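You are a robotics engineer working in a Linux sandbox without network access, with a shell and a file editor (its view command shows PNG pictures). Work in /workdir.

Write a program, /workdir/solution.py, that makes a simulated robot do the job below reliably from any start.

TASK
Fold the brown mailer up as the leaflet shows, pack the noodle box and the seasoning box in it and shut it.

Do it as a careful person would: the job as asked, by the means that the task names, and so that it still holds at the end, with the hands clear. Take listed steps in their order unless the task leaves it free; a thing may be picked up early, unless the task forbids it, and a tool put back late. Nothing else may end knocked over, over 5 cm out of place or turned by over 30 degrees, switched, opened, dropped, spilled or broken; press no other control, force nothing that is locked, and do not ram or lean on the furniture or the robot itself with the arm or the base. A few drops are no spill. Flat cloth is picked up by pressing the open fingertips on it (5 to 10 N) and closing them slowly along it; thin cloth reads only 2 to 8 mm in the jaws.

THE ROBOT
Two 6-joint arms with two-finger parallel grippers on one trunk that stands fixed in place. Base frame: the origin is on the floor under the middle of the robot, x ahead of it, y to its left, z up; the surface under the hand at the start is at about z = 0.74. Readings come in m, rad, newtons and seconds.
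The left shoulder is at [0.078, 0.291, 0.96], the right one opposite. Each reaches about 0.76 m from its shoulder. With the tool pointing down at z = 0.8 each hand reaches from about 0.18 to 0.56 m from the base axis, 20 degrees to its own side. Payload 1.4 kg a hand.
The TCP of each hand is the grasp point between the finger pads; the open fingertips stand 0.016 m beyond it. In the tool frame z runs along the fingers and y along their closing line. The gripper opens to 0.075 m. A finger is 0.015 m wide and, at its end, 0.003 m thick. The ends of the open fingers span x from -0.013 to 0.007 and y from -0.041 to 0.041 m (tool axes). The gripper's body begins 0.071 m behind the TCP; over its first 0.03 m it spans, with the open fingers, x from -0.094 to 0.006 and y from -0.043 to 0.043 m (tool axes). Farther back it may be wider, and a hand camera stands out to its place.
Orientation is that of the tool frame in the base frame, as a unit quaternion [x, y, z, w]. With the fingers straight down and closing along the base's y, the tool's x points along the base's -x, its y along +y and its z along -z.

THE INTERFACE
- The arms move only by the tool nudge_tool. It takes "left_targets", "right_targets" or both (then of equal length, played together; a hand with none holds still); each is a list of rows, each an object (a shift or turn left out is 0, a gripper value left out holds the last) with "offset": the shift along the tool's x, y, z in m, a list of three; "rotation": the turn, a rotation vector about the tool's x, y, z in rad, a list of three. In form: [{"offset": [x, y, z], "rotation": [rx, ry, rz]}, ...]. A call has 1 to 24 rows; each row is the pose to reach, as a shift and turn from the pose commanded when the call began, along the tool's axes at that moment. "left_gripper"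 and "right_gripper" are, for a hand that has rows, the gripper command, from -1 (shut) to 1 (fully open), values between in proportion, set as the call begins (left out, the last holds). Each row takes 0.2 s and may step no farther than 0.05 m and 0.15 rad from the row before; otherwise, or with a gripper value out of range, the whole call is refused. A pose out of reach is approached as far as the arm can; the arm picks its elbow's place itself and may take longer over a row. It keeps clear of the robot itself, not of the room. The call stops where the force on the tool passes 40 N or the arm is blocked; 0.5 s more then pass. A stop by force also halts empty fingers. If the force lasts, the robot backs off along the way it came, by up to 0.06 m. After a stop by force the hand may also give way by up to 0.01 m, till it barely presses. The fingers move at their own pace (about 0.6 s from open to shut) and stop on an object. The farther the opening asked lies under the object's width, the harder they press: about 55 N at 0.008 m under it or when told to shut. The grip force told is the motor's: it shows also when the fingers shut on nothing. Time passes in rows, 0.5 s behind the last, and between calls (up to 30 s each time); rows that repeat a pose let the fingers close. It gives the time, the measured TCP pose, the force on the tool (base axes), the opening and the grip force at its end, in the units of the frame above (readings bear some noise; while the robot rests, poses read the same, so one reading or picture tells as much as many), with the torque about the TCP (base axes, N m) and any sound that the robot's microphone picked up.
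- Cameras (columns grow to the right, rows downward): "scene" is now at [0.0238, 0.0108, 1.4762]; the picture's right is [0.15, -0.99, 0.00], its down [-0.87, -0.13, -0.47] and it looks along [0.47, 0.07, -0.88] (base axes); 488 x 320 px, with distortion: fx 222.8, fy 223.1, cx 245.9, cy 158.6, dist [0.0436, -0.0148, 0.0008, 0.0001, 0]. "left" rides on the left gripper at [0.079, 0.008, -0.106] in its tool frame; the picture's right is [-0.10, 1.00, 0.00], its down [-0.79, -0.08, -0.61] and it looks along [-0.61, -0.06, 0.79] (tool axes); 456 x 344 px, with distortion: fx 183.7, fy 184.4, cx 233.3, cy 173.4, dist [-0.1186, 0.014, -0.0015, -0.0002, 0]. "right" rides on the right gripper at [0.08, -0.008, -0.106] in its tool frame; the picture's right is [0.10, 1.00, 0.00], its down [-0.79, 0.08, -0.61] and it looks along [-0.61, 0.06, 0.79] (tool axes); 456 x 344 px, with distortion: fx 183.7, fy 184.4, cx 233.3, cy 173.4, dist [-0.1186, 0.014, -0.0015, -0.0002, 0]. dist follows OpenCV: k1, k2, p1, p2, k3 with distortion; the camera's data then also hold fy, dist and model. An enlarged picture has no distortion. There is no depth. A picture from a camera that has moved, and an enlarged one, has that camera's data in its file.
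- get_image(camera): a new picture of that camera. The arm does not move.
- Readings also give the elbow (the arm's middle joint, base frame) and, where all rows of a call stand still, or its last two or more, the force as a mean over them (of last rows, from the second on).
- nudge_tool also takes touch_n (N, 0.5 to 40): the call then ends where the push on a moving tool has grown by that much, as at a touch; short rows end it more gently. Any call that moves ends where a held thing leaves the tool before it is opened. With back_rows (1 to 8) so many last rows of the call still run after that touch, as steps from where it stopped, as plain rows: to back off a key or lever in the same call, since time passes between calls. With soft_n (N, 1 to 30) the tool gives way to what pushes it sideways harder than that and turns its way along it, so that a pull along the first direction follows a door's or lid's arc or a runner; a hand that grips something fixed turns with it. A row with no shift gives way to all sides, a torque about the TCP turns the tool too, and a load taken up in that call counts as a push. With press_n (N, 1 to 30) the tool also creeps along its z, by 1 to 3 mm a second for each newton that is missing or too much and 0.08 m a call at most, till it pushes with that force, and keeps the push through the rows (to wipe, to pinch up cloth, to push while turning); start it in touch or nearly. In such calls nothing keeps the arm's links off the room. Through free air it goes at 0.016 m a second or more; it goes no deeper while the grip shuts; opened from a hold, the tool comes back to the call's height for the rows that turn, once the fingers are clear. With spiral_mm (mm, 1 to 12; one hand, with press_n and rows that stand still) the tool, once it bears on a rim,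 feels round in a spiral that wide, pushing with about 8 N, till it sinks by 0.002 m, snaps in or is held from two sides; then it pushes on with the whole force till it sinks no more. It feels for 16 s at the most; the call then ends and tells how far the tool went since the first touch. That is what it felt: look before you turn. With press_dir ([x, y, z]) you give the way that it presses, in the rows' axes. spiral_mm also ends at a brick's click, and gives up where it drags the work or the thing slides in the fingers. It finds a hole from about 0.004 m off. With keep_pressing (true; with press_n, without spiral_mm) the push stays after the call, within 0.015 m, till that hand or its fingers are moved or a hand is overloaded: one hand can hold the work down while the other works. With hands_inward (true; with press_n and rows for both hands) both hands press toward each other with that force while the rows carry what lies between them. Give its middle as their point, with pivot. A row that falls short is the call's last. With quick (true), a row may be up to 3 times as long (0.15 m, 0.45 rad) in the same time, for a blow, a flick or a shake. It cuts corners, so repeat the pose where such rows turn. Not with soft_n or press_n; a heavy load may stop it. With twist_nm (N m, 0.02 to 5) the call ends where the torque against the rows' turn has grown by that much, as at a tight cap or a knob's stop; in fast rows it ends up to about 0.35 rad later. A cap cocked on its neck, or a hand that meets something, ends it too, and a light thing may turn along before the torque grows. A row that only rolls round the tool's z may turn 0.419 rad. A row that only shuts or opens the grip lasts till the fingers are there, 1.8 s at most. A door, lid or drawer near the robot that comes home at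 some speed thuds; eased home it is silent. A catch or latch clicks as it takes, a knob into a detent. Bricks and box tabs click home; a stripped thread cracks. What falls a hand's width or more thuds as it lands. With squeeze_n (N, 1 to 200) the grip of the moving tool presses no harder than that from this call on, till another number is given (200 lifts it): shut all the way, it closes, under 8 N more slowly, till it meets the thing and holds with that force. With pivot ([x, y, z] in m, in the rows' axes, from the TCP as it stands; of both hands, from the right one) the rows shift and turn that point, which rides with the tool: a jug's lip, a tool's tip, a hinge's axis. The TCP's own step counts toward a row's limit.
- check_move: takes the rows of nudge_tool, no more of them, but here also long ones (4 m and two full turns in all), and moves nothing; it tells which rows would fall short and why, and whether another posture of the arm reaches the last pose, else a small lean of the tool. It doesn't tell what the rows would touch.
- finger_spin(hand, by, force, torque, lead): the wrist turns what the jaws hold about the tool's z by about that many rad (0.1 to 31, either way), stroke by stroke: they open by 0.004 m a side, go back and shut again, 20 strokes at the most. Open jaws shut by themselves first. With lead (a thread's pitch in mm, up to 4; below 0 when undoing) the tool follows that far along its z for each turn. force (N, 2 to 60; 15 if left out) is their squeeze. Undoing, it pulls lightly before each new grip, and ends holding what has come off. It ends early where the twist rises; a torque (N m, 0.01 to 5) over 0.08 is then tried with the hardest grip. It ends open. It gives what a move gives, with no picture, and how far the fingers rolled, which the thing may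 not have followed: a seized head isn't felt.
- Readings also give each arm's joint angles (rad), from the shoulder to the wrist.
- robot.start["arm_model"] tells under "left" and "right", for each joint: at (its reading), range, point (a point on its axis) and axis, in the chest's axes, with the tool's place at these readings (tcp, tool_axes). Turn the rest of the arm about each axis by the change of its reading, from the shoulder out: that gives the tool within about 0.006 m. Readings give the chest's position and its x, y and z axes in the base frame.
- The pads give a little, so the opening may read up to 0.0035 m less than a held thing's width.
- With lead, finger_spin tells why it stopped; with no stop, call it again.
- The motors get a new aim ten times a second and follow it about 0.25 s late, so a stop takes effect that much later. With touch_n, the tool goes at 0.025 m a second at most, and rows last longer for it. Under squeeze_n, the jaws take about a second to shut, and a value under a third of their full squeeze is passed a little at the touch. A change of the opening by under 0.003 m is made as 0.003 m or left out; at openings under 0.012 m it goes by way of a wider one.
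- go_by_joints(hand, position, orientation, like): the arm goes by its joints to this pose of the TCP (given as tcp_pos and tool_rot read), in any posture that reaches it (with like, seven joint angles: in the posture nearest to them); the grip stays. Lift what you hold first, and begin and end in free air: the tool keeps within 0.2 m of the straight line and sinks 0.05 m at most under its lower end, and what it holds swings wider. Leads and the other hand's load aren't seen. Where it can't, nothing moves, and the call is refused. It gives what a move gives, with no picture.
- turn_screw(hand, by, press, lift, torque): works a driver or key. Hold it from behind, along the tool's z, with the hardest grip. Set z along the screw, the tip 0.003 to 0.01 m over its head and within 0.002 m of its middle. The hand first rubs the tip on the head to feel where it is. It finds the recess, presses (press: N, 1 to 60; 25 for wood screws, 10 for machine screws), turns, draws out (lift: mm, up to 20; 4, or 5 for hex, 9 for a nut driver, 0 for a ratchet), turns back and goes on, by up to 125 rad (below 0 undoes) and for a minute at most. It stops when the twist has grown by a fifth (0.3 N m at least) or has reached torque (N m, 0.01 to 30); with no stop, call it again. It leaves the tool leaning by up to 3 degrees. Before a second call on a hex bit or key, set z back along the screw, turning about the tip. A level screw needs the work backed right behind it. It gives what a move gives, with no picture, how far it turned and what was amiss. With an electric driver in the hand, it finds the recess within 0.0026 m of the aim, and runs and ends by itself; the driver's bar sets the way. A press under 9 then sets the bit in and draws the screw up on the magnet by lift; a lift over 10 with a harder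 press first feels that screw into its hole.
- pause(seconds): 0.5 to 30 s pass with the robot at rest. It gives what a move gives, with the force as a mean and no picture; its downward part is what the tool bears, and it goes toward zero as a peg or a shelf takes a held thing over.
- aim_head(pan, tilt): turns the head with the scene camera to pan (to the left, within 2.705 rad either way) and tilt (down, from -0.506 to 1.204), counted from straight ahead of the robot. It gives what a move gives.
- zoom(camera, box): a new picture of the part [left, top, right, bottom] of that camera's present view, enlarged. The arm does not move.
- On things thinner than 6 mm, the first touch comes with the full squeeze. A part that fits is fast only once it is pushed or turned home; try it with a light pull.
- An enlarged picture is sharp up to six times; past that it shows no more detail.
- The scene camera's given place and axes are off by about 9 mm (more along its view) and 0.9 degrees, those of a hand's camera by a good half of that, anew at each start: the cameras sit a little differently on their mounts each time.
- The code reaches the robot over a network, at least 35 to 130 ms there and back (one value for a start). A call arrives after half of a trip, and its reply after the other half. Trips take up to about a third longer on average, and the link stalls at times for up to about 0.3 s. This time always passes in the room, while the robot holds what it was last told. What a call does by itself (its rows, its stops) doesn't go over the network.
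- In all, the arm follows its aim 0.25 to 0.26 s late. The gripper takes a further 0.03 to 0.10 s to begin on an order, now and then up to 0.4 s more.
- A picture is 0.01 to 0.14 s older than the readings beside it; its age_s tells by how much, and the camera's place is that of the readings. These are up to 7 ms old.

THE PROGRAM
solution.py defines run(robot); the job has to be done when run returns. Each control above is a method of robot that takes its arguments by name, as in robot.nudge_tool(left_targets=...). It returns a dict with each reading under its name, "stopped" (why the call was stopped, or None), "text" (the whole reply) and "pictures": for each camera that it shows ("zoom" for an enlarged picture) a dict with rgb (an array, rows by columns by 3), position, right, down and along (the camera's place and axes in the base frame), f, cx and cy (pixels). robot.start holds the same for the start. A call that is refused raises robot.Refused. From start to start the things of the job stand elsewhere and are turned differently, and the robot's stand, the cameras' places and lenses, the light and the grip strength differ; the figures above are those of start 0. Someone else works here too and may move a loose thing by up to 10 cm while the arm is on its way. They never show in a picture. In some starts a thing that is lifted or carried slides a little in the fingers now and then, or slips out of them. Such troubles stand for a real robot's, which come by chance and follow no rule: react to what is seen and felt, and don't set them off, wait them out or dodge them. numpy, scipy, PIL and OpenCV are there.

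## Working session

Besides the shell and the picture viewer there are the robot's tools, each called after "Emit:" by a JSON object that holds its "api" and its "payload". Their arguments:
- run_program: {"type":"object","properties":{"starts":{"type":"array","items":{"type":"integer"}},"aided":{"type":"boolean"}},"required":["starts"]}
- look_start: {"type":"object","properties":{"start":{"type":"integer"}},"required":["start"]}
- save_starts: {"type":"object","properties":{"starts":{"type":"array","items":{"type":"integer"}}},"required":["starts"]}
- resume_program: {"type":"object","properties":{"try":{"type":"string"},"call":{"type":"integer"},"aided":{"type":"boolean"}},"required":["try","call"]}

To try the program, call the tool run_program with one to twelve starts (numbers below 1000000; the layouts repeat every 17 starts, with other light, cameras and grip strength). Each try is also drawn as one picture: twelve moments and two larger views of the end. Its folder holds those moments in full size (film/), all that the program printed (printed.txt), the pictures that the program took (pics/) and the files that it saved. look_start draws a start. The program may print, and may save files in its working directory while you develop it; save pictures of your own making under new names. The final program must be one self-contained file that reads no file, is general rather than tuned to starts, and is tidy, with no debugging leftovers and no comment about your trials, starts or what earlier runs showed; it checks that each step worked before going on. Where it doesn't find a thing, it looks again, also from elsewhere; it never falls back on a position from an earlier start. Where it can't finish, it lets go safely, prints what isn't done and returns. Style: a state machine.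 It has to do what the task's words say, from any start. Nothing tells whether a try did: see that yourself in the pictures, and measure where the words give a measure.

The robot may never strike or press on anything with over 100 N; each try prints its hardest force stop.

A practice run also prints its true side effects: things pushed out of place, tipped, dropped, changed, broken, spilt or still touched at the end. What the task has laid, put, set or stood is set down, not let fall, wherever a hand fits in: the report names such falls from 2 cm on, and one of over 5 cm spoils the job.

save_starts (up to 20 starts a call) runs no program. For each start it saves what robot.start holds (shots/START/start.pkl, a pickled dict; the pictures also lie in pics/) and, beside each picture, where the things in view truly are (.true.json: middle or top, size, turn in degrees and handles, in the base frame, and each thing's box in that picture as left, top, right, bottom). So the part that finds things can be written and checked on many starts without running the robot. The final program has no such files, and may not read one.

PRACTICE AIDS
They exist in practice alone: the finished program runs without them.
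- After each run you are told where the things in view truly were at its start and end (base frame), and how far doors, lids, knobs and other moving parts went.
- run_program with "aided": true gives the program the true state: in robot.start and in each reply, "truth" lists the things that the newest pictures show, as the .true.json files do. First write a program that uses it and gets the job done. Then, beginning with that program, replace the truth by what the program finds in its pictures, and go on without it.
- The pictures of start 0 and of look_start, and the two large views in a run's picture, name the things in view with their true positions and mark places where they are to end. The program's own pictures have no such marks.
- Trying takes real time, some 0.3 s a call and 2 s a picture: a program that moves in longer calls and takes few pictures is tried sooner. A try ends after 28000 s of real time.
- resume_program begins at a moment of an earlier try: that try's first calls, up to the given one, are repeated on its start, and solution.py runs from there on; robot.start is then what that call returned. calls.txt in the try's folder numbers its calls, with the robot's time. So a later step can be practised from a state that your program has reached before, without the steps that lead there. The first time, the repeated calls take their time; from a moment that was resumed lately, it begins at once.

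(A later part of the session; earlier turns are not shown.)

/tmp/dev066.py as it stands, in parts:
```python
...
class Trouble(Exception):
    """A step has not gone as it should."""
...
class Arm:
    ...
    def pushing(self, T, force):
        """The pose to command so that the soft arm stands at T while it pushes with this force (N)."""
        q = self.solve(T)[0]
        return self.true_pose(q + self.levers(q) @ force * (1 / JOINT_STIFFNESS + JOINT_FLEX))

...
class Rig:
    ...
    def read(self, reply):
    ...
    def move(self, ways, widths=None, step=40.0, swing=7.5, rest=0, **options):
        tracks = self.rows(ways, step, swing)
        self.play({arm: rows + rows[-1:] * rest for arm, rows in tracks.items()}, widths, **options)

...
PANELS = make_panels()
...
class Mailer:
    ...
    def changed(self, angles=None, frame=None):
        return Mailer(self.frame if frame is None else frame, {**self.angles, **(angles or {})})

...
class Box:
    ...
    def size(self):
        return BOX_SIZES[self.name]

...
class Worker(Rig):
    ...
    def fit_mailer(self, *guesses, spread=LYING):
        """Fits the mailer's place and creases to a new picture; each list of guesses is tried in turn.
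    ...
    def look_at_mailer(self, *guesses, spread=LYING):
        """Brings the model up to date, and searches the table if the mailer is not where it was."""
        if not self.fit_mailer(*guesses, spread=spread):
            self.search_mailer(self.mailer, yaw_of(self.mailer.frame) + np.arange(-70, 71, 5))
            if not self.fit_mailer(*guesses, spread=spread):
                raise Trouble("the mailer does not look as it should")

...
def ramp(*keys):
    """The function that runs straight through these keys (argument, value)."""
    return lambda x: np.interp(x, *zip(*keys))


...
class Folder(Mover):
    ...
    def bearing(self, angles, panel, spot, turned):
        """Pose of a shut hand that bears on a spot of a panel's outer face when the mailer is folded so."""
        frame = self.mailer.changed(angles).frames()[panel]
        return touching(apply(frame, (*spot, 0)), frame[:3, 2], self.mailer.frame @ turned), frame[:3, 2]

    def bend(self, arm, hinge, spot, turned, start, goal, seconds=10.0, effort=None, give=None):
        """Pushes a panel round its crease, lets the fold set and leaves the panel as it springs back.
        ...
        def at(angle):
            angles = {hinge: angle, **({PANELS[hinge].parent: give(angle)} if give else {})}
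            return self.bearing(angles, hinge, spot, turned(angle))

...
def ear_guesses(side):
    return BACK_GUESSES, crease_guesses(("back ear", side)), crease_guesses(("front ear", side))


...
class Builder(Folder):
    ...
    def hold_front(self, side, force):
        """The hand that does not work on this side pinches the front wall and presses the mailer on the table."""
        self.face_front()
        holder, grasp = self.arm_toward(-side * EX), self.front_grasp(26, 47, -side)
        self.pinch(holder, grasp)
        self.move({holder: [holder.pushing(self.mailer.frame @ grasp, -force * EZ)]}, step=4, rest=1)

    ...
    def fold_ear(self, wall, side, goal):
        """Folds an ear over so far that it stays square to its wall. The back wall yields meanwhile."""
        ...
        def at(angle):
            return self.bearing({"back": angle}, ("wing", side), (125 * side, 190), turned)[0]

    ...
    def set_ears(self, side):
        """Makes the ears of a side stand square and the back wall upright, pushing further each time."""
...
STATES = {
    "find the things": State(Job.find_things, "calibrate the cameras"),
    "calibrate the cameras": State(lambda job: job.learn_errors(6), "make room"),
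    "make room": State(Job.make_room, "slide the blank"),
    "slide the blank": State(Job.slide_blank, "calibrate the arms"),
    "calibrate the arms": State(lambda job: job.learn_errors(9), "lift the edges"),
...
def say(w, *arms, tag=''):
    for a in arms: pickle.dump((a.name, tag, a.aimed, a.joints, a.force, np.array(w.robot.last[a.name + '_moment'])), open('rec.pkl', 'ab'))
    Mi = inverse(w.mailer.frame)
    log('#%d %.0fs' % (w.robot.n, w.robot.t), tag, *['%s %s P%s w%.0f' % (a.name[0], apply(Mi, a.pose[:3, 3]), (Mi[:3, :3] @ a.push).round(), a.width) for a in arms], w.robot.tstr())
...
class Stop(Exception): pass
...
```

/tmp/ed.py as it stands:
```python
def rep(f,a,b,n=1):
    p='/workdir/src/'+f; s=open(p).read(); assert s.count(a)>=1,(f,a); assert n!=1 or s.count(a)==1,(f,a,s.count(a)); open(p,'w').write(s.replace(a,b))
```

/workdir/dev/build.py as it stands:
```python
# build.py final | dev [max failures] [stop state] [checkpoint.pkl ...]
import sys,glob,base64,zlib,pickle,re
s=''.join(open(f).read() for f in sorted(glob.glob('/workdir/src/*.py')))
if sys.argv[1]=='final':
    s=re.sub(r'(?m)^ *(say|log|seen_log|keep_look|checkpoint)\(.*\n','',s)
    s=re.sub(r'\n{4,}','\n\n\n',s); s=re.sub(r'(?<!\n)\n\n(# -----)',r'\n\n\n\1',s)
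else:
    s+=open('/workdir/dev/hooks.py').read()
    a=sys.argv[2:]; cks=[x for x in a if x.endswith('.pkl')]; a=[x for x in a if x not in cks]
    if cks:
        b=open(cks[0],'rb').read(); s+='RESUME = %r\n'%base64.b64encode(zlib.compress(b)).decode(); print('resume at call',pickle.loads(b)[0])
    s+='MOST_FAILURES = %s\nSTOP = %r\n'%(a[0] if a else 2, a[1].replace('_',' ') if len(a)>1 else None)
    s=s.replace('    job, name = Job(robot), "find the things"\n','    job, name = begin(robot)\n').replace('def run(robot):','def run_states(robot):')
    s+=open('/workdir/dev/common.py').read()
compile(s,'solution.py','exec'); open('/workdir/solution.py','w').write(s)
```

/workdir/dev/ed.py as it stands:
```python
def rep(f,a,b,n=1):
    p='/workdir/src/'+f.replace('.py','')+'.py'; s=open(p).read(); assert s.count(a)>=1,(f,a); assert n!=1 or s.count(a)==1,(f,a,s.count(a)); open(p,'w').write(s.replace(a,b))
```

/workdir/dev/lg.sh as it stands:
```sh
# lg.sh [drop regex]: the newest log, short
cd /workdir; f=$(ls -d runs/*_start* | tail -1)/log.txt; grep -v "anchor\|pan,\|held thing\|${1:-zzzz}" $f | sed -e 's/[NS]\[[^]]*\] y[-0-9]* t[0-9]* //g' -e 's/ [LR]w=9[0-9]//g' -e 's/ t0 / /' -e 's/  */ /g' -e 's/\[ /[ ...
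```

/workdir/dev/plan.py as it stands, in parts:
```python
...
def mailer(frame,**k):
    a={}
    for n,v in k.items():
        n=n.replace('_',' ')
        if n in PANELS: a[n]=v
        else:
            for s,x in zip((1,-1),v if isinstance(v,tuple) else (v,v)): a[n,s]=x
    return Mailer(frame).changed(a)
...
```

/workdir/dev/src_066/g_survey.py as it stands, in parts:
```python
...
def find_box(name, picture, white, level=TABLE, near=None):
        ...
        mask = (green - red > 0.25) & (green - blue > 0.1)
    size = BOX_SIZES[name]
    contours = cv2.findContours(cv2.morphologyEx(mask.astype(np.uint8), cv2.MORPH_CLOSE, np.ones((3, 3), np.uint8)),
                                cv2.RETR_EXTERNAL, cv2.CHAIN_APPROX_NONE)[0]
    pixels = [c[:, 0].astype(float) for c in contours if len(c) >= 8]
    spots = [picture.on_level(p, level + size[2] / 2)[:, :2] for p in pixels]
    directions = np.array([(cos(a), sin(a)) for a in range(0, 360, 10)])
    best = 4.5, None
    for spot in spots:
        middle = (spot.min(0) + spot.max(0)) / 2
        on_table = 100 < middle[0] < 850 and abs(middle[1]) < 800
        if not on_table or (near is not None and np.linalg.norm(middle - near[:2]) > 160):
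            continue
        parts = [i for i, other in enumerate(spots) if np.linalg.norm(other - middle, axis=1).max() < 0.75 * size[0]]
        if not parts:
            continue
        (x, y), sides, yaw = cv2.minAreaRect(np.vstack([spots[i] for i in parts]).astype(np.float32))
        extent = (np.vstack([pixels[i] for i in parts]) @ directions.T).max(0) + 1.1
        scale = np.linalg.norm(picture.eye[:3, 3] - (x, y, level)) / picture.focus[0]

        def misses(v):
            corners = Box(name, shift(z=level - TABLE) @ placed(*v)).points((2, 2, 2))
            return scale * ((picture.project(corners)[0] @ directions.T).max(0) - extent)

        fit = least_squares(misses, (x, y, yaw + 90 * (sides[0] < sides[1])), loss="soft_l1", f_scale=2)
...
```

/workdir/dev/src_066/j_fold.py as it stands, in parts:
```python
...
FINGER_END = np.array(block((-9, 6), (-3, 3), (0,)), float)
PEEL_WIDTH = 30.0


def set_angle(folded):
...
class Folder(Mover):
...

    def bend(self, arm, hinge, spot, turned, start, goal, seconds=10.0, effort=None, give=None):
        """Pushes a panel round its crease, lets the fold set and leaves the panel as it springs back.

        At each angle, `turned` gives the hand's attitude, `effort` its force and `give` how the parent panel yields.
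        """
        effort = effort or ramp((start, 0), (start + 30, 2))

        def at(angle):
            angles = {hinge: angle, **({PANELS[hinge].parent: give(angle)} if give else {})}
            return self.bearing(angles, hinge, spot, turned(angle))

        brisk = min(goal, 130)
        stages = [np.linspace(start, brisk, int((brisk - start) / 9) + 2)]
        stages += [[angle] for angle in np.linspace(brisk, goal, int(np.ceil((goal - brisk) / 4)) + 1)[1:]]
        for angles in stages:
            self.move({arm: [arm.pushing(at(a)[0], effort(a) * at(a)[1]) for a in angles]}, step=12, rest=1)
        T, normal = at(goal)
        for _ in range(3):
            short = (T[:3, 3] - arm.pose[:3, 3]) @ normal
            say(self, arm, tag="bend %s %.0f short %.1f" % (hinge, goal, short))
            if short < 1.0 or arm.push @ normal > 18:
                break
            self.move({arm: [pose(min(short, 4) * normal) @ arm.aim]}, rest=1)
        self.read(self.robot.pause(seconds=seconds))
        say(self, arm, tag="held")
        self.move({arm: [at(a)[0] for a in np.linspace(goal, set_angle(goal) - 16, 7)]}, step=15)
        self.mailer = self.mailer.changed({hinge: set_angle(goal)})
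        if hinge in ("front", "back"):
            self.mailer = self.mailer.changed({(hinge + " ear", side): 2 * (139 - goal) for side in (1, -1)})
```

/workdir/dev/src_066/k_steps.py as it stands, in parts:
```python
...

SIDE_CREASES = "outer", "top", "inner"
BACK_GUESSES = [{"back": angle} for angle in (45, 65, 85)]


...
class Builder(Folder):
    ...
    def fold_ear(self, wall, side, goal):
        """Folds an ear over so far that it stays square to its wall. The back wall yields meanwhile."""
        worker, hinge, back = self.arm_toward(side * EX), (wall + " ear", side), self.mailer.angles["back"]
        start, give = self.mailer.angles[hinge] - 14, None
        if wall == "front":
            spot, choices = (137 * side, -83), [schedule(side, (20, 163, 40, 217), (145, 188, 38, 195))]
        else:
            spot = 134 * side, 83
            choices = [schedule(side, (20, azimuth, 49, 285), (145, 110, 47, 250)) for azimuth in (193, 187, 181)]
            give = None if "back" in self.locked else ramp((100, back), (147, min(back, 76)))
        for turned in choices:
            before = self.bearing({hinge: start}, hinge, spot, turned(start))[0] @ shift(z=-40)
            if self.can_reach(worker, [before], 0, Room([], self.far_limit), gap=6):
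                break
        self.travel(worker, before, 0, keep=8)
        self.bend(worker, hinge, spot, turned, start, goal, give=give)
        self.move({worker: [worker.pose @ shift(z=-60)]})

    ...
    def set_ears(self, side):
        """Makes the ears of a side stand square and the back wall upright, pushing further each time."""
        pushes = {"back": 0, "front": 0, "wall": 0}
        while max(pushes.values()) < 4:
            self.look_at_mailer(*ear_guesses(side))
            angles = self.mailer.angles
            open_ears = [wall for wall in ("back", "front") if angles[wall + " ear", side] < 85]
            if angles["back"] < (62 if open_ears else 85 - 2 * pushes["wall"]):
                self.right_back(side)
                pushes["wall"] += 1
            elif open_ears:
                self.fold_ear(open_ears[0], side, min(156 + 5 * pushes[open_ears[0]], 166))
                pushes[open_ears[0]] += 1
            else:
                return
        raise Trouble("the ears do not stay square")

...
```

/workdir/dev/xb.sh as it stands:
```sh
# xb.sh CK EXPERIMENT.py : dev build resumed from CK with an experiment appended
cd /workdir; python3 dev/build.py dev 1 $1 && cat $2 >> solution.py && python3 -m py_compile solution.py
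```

View /tmp/m1.png

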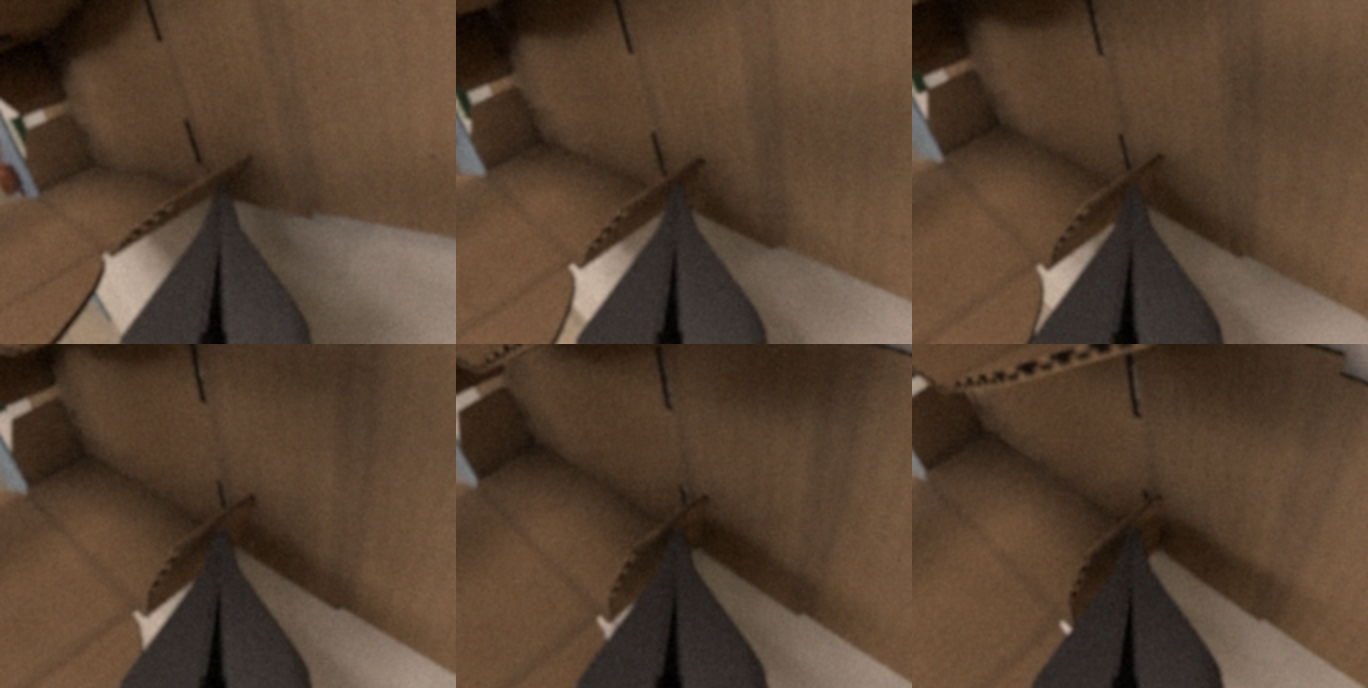

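```bash
cd /workdir && python3 - <<'EOF'
exec(open('/workdir/dev/ed.py').read())
rep('j_fold','''        At each angle, `turned` gives the hand's attitude, `effort` its force and `give` how the parent panel yields.
''','''        At each angle, `turned` gives the hand's attitude, `effort` its force and `give` how the back wall yields.
''')
rep('j_fold','''            angles = {hinge: angle, **({PANELS[hinge].parent: give(angle)} if give else {})}
            return self.bearing(angles, hinge, spot, turned(angle))
''','''            return self.bearing({hinge: angle, **({"back": give(angle)} if give else {})}, hinge, spot, turned(angle))
''')
rep('j_fold','''            self.move({arm: [arm.pushing(at(a)[0], effort(a) * at(a)[1]) for a in angles]}, step=12, rest=1)
        T, normal = at(goal)
''','''            self.move({arm: [arm.pushing(at(a)[0], effort(a) * at(a)[1]) for a in angles]}, step=12, rest=1)
            say(self, arm, tag="stage %.0f" % angles[-1])
            if give:
                self.mailer = self.mailer.changed({hinge: angles[-1]})
                if self.fit_mailer(BACK_GUESSES) and self.mailer.angles["back"] < give(goal) - 14:
                    raise Trouble("the back wall gives way")
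        T, normal = at(goal)
''')
rep('j_fold','''PEEL_WIDTH = 30.0
''','''PEEL_WIDTH = 30.0
BACK_GUESSES = [{"back": angle} for angle in (45, 65, 85)]
''')
rep('k_steps','''SIDE_CREASES = "outer", "top", "inner"
BACK_GUESSES = [{"back": angle} for angle in (45, 65, 85)]
''','''SIDE_CREASES = "outer", "top", "inner"
''')
rep('k_steps','''            spot = 134 * side, 83
''','''            spot = (128 - 2 * self.failures) * side, 83
''')
rep('k_steps','''            if angles["back"] < (62 if open_ears else 85 - 2 * pushes["wall"]):
''','''            upright = 62 if open_ears == ["front"] else 85 - (5 if open_ears else 2) * pushes["wall"] - 5 * bool(open_ears)
            if angles["back"] < upright:
''')
rep('k_steps','''            upright = 62 if open_ears == ["front"] else 85 - (5 if open_ears else 2) * pushes["wall"] - 5 * bool(open_ears)
            if angles["back"] < upright:
''','''            least = 80 if "back" in open_ears else 62 if open_ears else 85
            if angles["back"] < least - 2 * pushes["wall"]:
''')
rep('g_survey','''    for spot in spots:
        middle = (spot.min(0) + spot.max(0)) / 2
''','''    for spot in spots:
        middle = (spot.min(0) + spot.max(0)) / 2
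        reach = np.linalg.norm(spot - middle, axis=1).max()
''')
rep('g_survey','''        if not on_table or (near is not None and np.linalg.norm(middle - near[:2]) > 160):
            continue
        parts = [i for i, other in enumerate(spots) if np.linalg.norm(other - middle, axis=1).max() < 0.75 * size[0]]
        if not parts:
            continue
''','''        if not on_table or reach > 1.4 * size[0] or (near is not None and np.linalg.norm(middle - near[:2]) > 160):
            continue
        reach = max(reach, 0.75 * size[0])
        parts = [i for i, other in enumerate(spots) if np.linalg.norm(other - middle, axis=1).max() <= reach]
''')
EOF
cat > dev/x8.py <<'EOF'
def _step(job):
    job.hold_front(-1, 14)
    job.set_ears(-1)
    raise Stop()
STATES["fold the left ears"].step = _step
EOF
bash dev/xb.sh runs/066_start213/ck_fold_left_ears.pkl dev/x8.py
```

```text
resume at call 305
```

Emit:
{"api": "resume_program", "payload": {"try": "066_start213", "call": 305, "aided": true}}

```text
start 213: the program ran to its end; ended at 720 s after 46 calls; force stops 0; side effects: kit box front is still touched; picture: runs/071_start213/film.png
truly, at the start (base frame, m): brown mailer middle [0.46, 0.088, 0.741], turned -150.0 degrees; noodle box middle [0.475, 0.331, 0.751], turned -151.0 degrees; brown mailer inside top [0.462, 0.084, 0.743], turned -150.0 degrees; seasoning box middle [0.428, -0.321, 0.749], turned -12.0 degrees; brown mailer right back ear middle [0.399, -0.05, 0.741], turned to 0.0 degrees (shut 90.0, open 0.0); brown mailer right inner wall middle [0.287, -0.012, 0.741], turned to -0.0 degrees (shut 90.0, open 0.0); brown mailer right wall top middle [0.317, 0.006, 0.741], turned to -0.0 degrees (shut 90.0, open 0.0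); brown mailer right lid wing middle [0.454, -0.123, 0.741], turned to 0.0 degrees (shut 90.0, open 0.0); brown mailer right outer wall middle [0.347, 0.023, 0.741], turned to -0.0 degrees (shut 90.0, open 0.0); brown mailer right front ear middle [0.31, 0.105, 0.741], turned to -0.0 degrees (shut 90.0, open 0.0); brown mailer back wall middle [0.505, 0.009, 0.741], turned to -0.0 degrees (shut 90.0, open 0.0); brown mailer lid middle [0.549, -0.068, 0.741], turned to -0.0 degrees (shut 90.0, open 0.0); brown mailer tuck flap middle [0.592, -0.142, 0.741], turned to -0.0 degrees (shut 90.0, open 0.0); brown mailer front wall middle [0.415, 0.166, 0.741], turned to 0.0 degrees (shut 90.0, open 0.0); brown mailer left lid wing middle [0.645, -0.013, 0.741], turned to 0.0 degrees (shut 90.0, open 0.0); brown mailer left back ear middle [0.609, 0.071, 0.741], turned to 0.0 degrees (shut 90.0, open 0.0)
truly, at the end (base frame, m): brown mailer middle [0.381, 0.002, 0.742], turned -91.0 degrees; noodle box middle [0.467, 0.465, 0.751], turned -179.0 degrees; brown mailer inside top [0.385, 0.002, 0.743], turned -91.0 degrees; brown mailer front wall middle [0.322, 0.003, 0.773], turned to 89.5 degrees (shut 90.0, open 0.0); brown mailer right front ear middle [0.347, -0.09, 0.772], turned to 95.7 degrees (shut 90.0, open 0.0); brown mailer left lid wing middle [0.44, 0.112, 0.863], turned to 1.4 degrees (shut 90.0, open 0.0); brown mailer right back ear middle [0.413, -0.092, 0.772], turned to 92.9 degrees (shut 90.0, open 0.0); brown mailer right outer wall middle [0.38, -0.128, 0.742], turned to 0.4 degrees (shut 90.0, open 0.0); brown mailer back wall middle [0.44, 0.002, 0.773], turned to 89.5 degrees (shut 90.0, open 0.0); brown mailer left front ear middle [0.349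, 0.094, 0.772], turned to 98.0 degrees (shut 90.0, open 0.0); brown mailer lid middle [0.44, 0.002, 0.862], turned to 1.5 degrees (shut 90.0, open 0.0); brown mailer right wall top middle [0.379, -0.163, 0.742], turned to -0.1 degrees (shut 90.0, open 0.0); brown mailer right lid wing middle [0.438, -0.109, 0.863], turned to 1.3 degrees (shut 90.0, open 0.0); brown mailer left back ear middle [0.415, 0.098, 0.772], turned to 87.0 degrees (shut 90.0, open 0.0); brown mailer right inner wall middle [0.379, -0.197, 0.742], turned to -0.1 degrees (shut 90.0, open 0.0); brown mailer left outer wall middle [0.383, 0.132, 0.742], turned to 0.1 degrees (shut 90.0, open 0.0)
truly, parts that move: brown mailer right back ear turns from 90 (shut) to 0 (open) degrees: 0 at the start, 0 to 93 on the way, 92.9 at the end; brown mailer right inner wall turns from 90 (shut) to 0 (open) degrees: -0 at the start, -0.1 to -0 on the way, -0.1 at the end; brown mailer right wall top turns from 90 (shut) to 0 (open) degrees: -0 at the start, -0.1 to -0 on the way, -0.1 at the end; brown mailer right lid wing turns from 90 (shut) to 0 (open) degrees: 0 at the start, 0 to 1.4 on the way, 1.3 at the end; brown mailer right outer wall turns from 90 (shut) to 0 (open) degrees: -0 at the start, -0 to 0.5 on the way, 0.4 at the end; brown mailer right front ear turns from 90 (shut) to 0 (open) degrees: -0 at the start, -0 to 95.8 on the way, 95.7 at the end; brown mailer back wall turns from 90 (shut) to 0 (open) degrees: -0 at the start, -0 to 92.3 on the way, 89.5 at the end; brown mailer lid turns from 90 (shut) to 0 (open) degrees: -0 at the start, -0 to 2.6 on the way, 1.5 at the end
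```

```bash
cd /workdir; bash dev/lg.sh | sed -e 's/Lfe=-16 Rbe=93 Rfe=96//' -e 's/w0 M.* y-9[0-9]//'
```

```text
== checkpoint fold_left_ears call 305 t 632 M[382, 1] y-91 
 look#306 0.94 n316 off[-7 3] 0.4 F=88/0 B=89/0 T=23/0 Rfe=96/0 Rbe=93/0 Lfe=-16/0 Lbe=-17/0
 look#308 0.96 n262 off[-7 3] 0.3 Lbe=-17/0
#310 pinch 2.5 r [26.9 -61.6 40.1] P[-0 0 -1] w2 M[381, 1] y-91 
 look#312 0.94 n226 off[-7 4] 0.6 B=89/88 Lfe=-16/-16 Lbe=-17/0
#315 stage 130 l [-76.4 33.1 28 ] P[7 8 -9]  B=81 Lbe=124 
 look#316 0.95 n168 off[-7 4] 0.6 B=82/81 Lbe=127/124
#317 stage 134 l [-74.6 35.5 29.2] P[6 7 -8]  B=80 Lbe=127 
 look#318 0.94 n157 off[-7 4] 0.6 B=80/80 Lbe=132/127
#319 stage 137 l [-73.4 37 29.4] P[7 9 -11]  B=79 Lbe=130 
 look#320 0.94 n151 off[-7 3] 0.5 B=80/79 Lbe=135/130
#321 stage 141 l [-70.6 41.4 31.9] P[5 7 -10]  B=76 Lbe=135 
 look#322 0.92 n142 off[-7 3] 0.6 B=77/76 Lbe=140/135
#323 stage 145 l [-69.1 44.4 33.4] P[7 11 -14]  B=73 Lbe=138 
 look#324 0.94 n144 off[-7 3] 0.5 B=75/73 Lbe=143/138
#325 stage 149 l [-67.9 47.7 35 ] P[6 9 -12]  B=71 Lbe=141 
 look#326 0.95 n148 off[-7 3] 0.5 B=73/71 Lid=-2/1 Lbe=148/141
#327 stage 152 l [-66.5 50.6 36.1] P[7 10 -13]  B=68 Lbe=143 
 look#328 0.94 n151 off[-7 3] 0.5 B=70/68 Lbe=152/143
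#329 stage 156 l [-66.2 50.6 35.3] P[10 14 -18]  B=68 Lbe=144 
 look#330 0.94 n152 off[-7 3] 0.5 B=70/68 Lid=-2/1 Lbe=155/145
#330 bend ('back ear', -1) 156 short -1.9 l [-66.1 50.5 35.3] P[10 14 -18]  B=68 Lbe=145 
#331 held l [-65.9 52.2 35.8] P[8 11 -15]  B=68 Lbe=146 
 look#334 0.87 n197 off[-7 3] 0.5 B=69/68 Lfe=-16/-16 Lbe=88/87
#336 stage 130 l [-76.8 -23.5 25.6] P[6 -1 -3]  B=68 Lbe=87 Lfe=126 Rbe=93 Rfe=96
#337 stage 134 l [-73.9 -25 26 ] P[5 -1 -2]  B=68 Lbe=87 Lfe=131 Rbe=93 Rfe=96
#338 stage 137 l [-71.8 -27.3 25.5] P[5 -1 -2]  B=68 Lbe=87 Lfe=136 Rbe=93 Rfe=96
#339 stage 141 l [-69 -29.4 25.3] P[4 -1 -1]  B=68 Lbe=87 Lfe=141 Rbe=93 Rfe=96
#340 stage 145 l [-67.3 -31.9 24.9] P[4 -1 -1]  B=68 Lbe=87 Lfe=145 Rbe=93 Rfe=96
#341 stage 149 l [-66.5 -34.9 23.9] P[6 -1 -3]  B=68 Lbe=87 Lfe=150 Rbe=93 Rfe=96
#342 stage 152 l [-64.4 -38.6 22.6] P[5 -1 -2]  B=68 Lbe=87 Lfe=157 Rbe=93 Rfe=96
#343 stage 156 l [-61.7 -42.8 22.8] P[2 -0 0]  B=68 Lbe=87 Lfe=164 Rbe=93 Rfe=96
#343 bend ('front ear', -1) 156 short -5.3 l [-61.7 -42.8 22.8] P[2 -0 0]  B=68 Lbe=87 Lfe=164 Rbe=93 Rfe=96
#344 held l [-61.3 -42.7 23.2] P[1 -0 0]  B=68 Lbe=87 Lfe=164 Rbe=93 Rfe=96
 look#347 0.87 n202 off[-7 4] 0.6 B=69/68 Lfe=98/98 Lbe=88/87
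#349 upright l [-125.4 55.3 131.3] P[1 0 -1]  Lbe=87 Lfe=98 Lw=4 Lid=3 Rbe=93 Rfe=96
 look#351 0.96 n212 off[-7 4] 0.6 B=90/90 Lfe=97/98 Lbe=88/87
== end cpu 9
```

```bash
cd /workdir && python3 - <<'EOF'
exec(open('/workdir/dev/ed.py').read())
rep('j_fold','''    def bend(self, arm, hinge, spot, turned, start, goal, seconds=10.0, effort=None, give=None):
        """Pushes a panel round its crease, lets the fold set and leaves the panel as it springs back.

        At each angle, `turned` gives the hand's attitude, `effort` its force and `give` how the back wall yields.
        """
''','''    def bend(self, arm, hinge, spot, turned, start, goal, seconds=10.0, effort=None, give=None, inset=None):
        """Pushes a panel round its crease, lets the fold set and leaves the panel as it springs back.

        At each angle, `turned` gives the hand's attitude, `effort` its force, `give` how the back wall yields
        and `inset` how much nearer to the crease than the spot the fingers bear.
        """
''')
rep('j_fold','''            return self.bearing({hinge: angle, **({"back": give(angle)} if give else {})}, hinge, spot, turned(angle))
''','''            point = spot - PANELS[hinge].outward[:2] * (inset(angle) if inset else 0)
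            return self.bearing({hinge: angle, **({"back": give(angle)} if give else {})}, hinge, point, turned(angle))
''')
rep('k_steps','''            spot = (128 - 2 * self.failures) * side, 83
''','''            spot, inset = (135 * side, 83), ramp((0, 4), (30, 8 + 2 * self.failures), (85, 8), (130, 0))
''')
rep('k_steps','''        start, give = self.mailer.angles[hinge] - 14, None
''','''        start, give, inset = self.mailer.angles[hinge] - 14, None, None
''')
rep('k_steps','''        self.bend(worker, hinge, spot, turned, start, goal, give=give)
''','''        self.bend(worker, hinge, spot, turned, start, goal, give=give, inset=inset)
''')
EOF
cat > dev/x8.py <<'EOF'
def _step(job):
    job.hold_front(-1, 14)
    job.look_at_mailer(*ear_guesses(-1))
    job.fold_ear("back", -1, 156)
    job.look_at_mailer(*ear_guesses(-1))
    raise Stop()
STATES["fold the left ears"].step = _step
EOF
bash dev/xb.sh runs/066_start213/ck_fold_left_ears.pkl dev/x8.py
```

```text
resume at call 305
```

Emit:
{"api": "resume_program", "payload": {"try": "066_start213", "call": 305, "aided": true}}

```text
start 213: the program ran to its end; ended at 679 s after 29 calls; force stops 0; side effects: kit box front is still touched; picture: runs/072_start213/film.png
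truly, at the start (base frame, m): brown mailer middle [0.46, 0.088, 0.741], turned -150.0 degrees; noodle box middle [0.475, 0.331, 0.751], turned -151.0 degrees; brown mailer inside top [0.462, 0.084, 0.743], turned -150.0 degrees; seasoning box middle [0.428, -0.321, 0.749], turned -12.0 degrees; brown mailer right back ear middle [0.399, -0.05, 0.741], turned to 0.0 degrees (shut 90.0, open 0.0); brown mailer right inner wall middle [0.287, -0.012, 0.741], turned to -0.0 degrees (shut 90.0, open 0.0); brown mailer right wall top middle [0.317, 0.006, 0.741], turned to -0.0 degrees (shut 90.0, open 0.0); brown mailer right lid wing middle [0.454, -0.123, 0.741], turned to 0.0 degrees (shut 90.0, open 0.0); brown mailer right outer wall middle [0.347, 0.023, 0.741], turned to -0.0 degrees (shut 90.0, open 0.0); brown mailer right front ear middle [0.31, 0.105, 0.741], turned to -0.0 degrees (shut 90.0, open 0.0); brown mailer back wall middle [0.505, 0.009, 0.741], turned to -0.0 degrees (shut 90.0, open 0.0); brown mailer lid middle [0.549, -0.068, 0.741], turned to -0.0 degrees (shut 90.0, open 0.0); brown mailer tuck flap middle [0.592, -0.142, 0.741], turned to -0.0 degrees (shut 90.0, open 0.0); brown mailer front wall middle [0.415, 0.166, 0.741], turned to 0.0 degrees (shut 90.0, open 0.0); brown mailer left lid wing middle [0.645, -0.013, 0.741], turned to 0.0 degrees (shut 90.0, open 0.0); brown mailer left back ear middle [0.609, 0.071, 0.741], turned to 0.0 degrees (shut 90.0, open 0.0)
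truly, at the end (base frame, m): brown mailer middle [0.381, 0.001, 0.741], turned -91.0 degrees; noodle box middle [0.467, 0.465, 0.751], turned -179.0 degrees; brown mailer inside top [0.385, 0.001, 0.743], turned -91.0 degrees; brown mailer front wall middle [0.322, 0.002, 0.773], turned to 89.6 degrees (shut 90.0, open 0.0); brown mailer right front ear middle [0.347, -0.09, 0.772], turned to 95.8 degrees (shut 90.0, open 0.0); brown mailer left wall top middle [0.383, 0.166, 0.742], turned to -0.1 degrees (shut 90.0, open 0.0); brown mailer left inner wall middle [0.383, 0.201, 0.742], turned to 0.0 degrees (shut 90.0, open 0.0); brown mailer left back ear middle [0.427, 0.096, 0.779], turned to 89.3 degrees (shut 90.0, open 0.0); brown mailer left outer wall middle [0.383, 0.131, 0.742], turned to 0.1 degrees (shut 90.0, open 0.0); brown mailer left front ear middle [0.316, 0.122, 0.772], turned to -16.3 degrees (shut 90.0, open 0.0); brown mailer left lid wing middle [0.481, 0.111, 0.856], turned to 0.2 degrees (shut 90.0, open 0.0); brown mailer right back ear middle [0.425, -0.093, 0.779], turned to 92.9 degrees (shut 90.0, open 0.0); brown mailer right outer wall middle [0.38, -0.129, 0.742], turned to 0.4 degrees (shut 90.0, open 0.0); brown mailer back wall middle [0.451, 0.001, 0.771], turned to 70.1 degrees (shut 90.0, open 0.0); brown mailer right wall top middle [0.379, -0.163, 0.742], turned to -0.1 degrees (shut 90.0, open 0.0); brown mailer lid middle [0.48, 0.0, 0.855], turned to 1.1 degrees (shut 90.0, open 0.0)
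truly, parts that move: brown mailer right back ear turns from 90 (shut) to 0 (open) degrees: 0 at the start, 0 to 93 on the way, 92.9 at the end; brown mailer right inner wall turns from 90 (shut) to 0 (open) degrees: -0 at the start, -0.1 to -0 on the way, -0.1 at the end; brown mailer right wall top turns from 90 (shut) to 0 (open) degrees: -0 at the start, -0.1 to -0 on the way, -0.1 at the end; brown mailer right lid wing turns from 90 (shut) to 0 (open) degrees: 0 at the start, 0 to 1.4 on the way, 1.4 at the end; brown mailer right outer wall turns from 90 (shut) to 0 (open) degrees: -0 at the start, -0 to 0.5 on the way, 0.4 at the end; brown mailer right front ear turns from 90 (shut) to 0 (open) degrees: -0 at the start, -0 to 95.8 on the way, 95.8 at the end; brown mailer back wall turns from 90 (shut) to 0 (open) degrees: -0 at the start, -0 to 88.7 on the way, 70.1 at the end; brown mailer lid turns from 90 (shut) to 0 (open) degrees: -0 at the start, -0 to 1.4 on the way, 1.1 at the end
```

```bash
cd /workdir; bash dev/lg.sh look | sed -e 's/Lfe=-16 Rbe=93 Rfe=96//' -e 's/w0 M.* y-9[0-9]//'; bash dev/lg.sh | tail -2
```

```text
== checkpoint fold_left_ears call 305 t 632 M[382, 1] y-91 
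#310 pinch 2.5 r [26.4 -61.1 39.8] P[-0 0 -1] w2 M[381, 1] y-90 
#315 stage 130 l [-72.5 26.8 29.4] P[11 12 -16]  B=82 Lbe=124 
#317 stage 134 l [-69.3 32 31.6] P[7 8 -10]  B=79 Lbe=129 
#319 stage 137 l [-66.4 36.4 34.2] P[8 10 -14]  B=76 Lbe=134 
#321 stage 141 l [-64.7 39 35 ] P[6 8 -11]  B=74 Lbe=137 
#323 stage 145 l [-62.6 41.1 35.6] P[6 8 -11]  B=73 Lbe=140 
#325 stage 149 l [-61 44.5 36.9] P[6 9 -12]  B=71 Lbe=144 
#327 stage 152 l [-60.4 47.3 37.1] P[8 11 -14]  B=70 Lbe=146 
#329 stage 156 l [-59.8 48.5 36.7] P[10 14 -18]  B=70 Lbe=149 
#330 bend ('back ear', -1) 156 short -2.3 l [-59.8 48.5 36.7] P[10 14 -18]  B=70 Lbe=149 
#331 held l [-59.6 48.9 36.5] P[9 12 -16]  B=70 Lbe=150 
== end cpu 6
 look#334 0.86 n196 off[-7 4] 0.5 B=72/70 Lid=-2/1 Lfe=-16/-16 Lbe=92/89
== end cpu 6
```

```bash
cd /workdir; ls; ls dev src
```

```text
__pycache__
dev
log.txt
pics
runs
shots
solution.py
src
start0
dev:
blank_raw.png
build.py
cal.py
common.py
detail.py
dry.py
e1.py
e2.py
e3.py
e4.py
ed.py
ex.py
exp.sh
final_066.py
fit0.py
fit1.py
hooks.py
kin.py
l.sh
last.sh
lg.sh
lib0.py
lk.py
load.py
mc_slide.py
mk.sh
mock.py
mont.py
names.py
ov.sh
plan.py
replay.py
smoke.py
src_055
src_057
src_059
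src_062
src_063
src_066
st.sh
x1.py
x2.py
x3.py
x4.py
x5.py
x6.py
x7.py
x8.py
xb.sh

src:
a_geom.py
b_arm.py
c_model.py
d_body.py
e_vision.py
f_calib.py
g_survey.py
h_work.py
i_place.py
j_fold.py
k_steps.py
l_shut.py
m_job.py
```

```bash
cd /workdir; diff -r dev/src_066 src
```

```text
diff -r dev/src_066/g_survey.py src/g_survey.py
102a103
>         reach = np.linalg.norm(spot - middle, axis=1).max()
104,107c105
<         if not on_table or (near is not None and np.linalg.norm(middle - near[:2]) > 160):
<             continue
<         parts = [i for i, other in enumerate(spots) if np.linalg.norm(other - middle, axis=1).max() < 0.75 * size[0]]
<         if not parts:
---
>         if not on_table or reach > 1.4 * size[0] or (near is not None and np.linalg.norm(middle - near[:2]) > 160):
108a107,108
>         reach = max(reach, 0.75 * size[0])
>         parts = [i for i, other in enumerate(spots) if np.linalg.norm(other - middle, axis=1).max() <= reach]
diff -r dev/src_066/j_fold.py src/j_fold.py
6a7
> BACK_GUESSES = [{"back": angle} for angle in (45, 65, 85)]
118c119
<     def bend(self, arm, hinge, spot, turned, start, goal, seconds=10.0, effort=None, give=None):
---
>     def bend(self, arm, hinge, spot, turned, start, goal, seconds=10.0, effort=None, give=None, inset=None):
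121c122,123
<         At each angle, `turned` gives the hand's attitude, `effort` its force and `give` how the parent panel yields.
---
>         At each angle, `turned` gives the hand's attitude, `effort` its force, `give` how the back wall yields
>         and `inset` how much nearer to the crease than the spot the fingers bear.
126,127c128,129
<             angles = {hinge: angle, **({PANELS[hinge].parent: give(angle)} if give else {})}
<             return self.bearing(angles, hinge, spot, turned(angle))
---
>             point = spot - PANELS[hinge].outward[:2] * (inset(angle) if inset else 0)
>             return self.bearing({hinge: angle, **({"back": give(angle)} if give else {})}, hinge, point, turned(angle))
133a136,140
>             say(self, arm, tag="stage %.0f" % angles[-1])
>             if give:
>                 self.mailer = self.mailer.changed({hinge: angles[-1]})
>                 if self.fit_mailer(BACK_GUESSES) and self.mailer.angles["back"] < give(goal) - 14:
>                     raise Trouble("the back wall gives way")
diff -r dev/src_066/k_steps.py src/k_steps.py
6d5
< BACK_GUESSES = [{"back": angle} for angle in (45, 65, 85)]
159c158
<         start, give = self.mailer.angles[hinge] - 14, None
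---
>         start, give, inset = self.mailer.angles[hinge] - 14, None, None
163c162
<             spot = 134 * side, 83
---
>             spot, inset = (135 * side, 83), ramp((0, 4), (30, 8 + 2 * self.failures), (85, 8), (130, 0))
171c170
<         self.bend(worker, hinge, spot, turned, start, goal, give=give)
---
>         self.bend(worker, hinge, spot, turned, start, goal, give=give, inset=inset)
195c194,195
<             if angles["back"] < (62 if open_ears else 85 - 2 * pushes["wall"]):
---
>             least = 80 if "back" in open_ears else 62 if open_ears else 85
>             if angles["back"] < least - 2 * pushes["wall"]:
```

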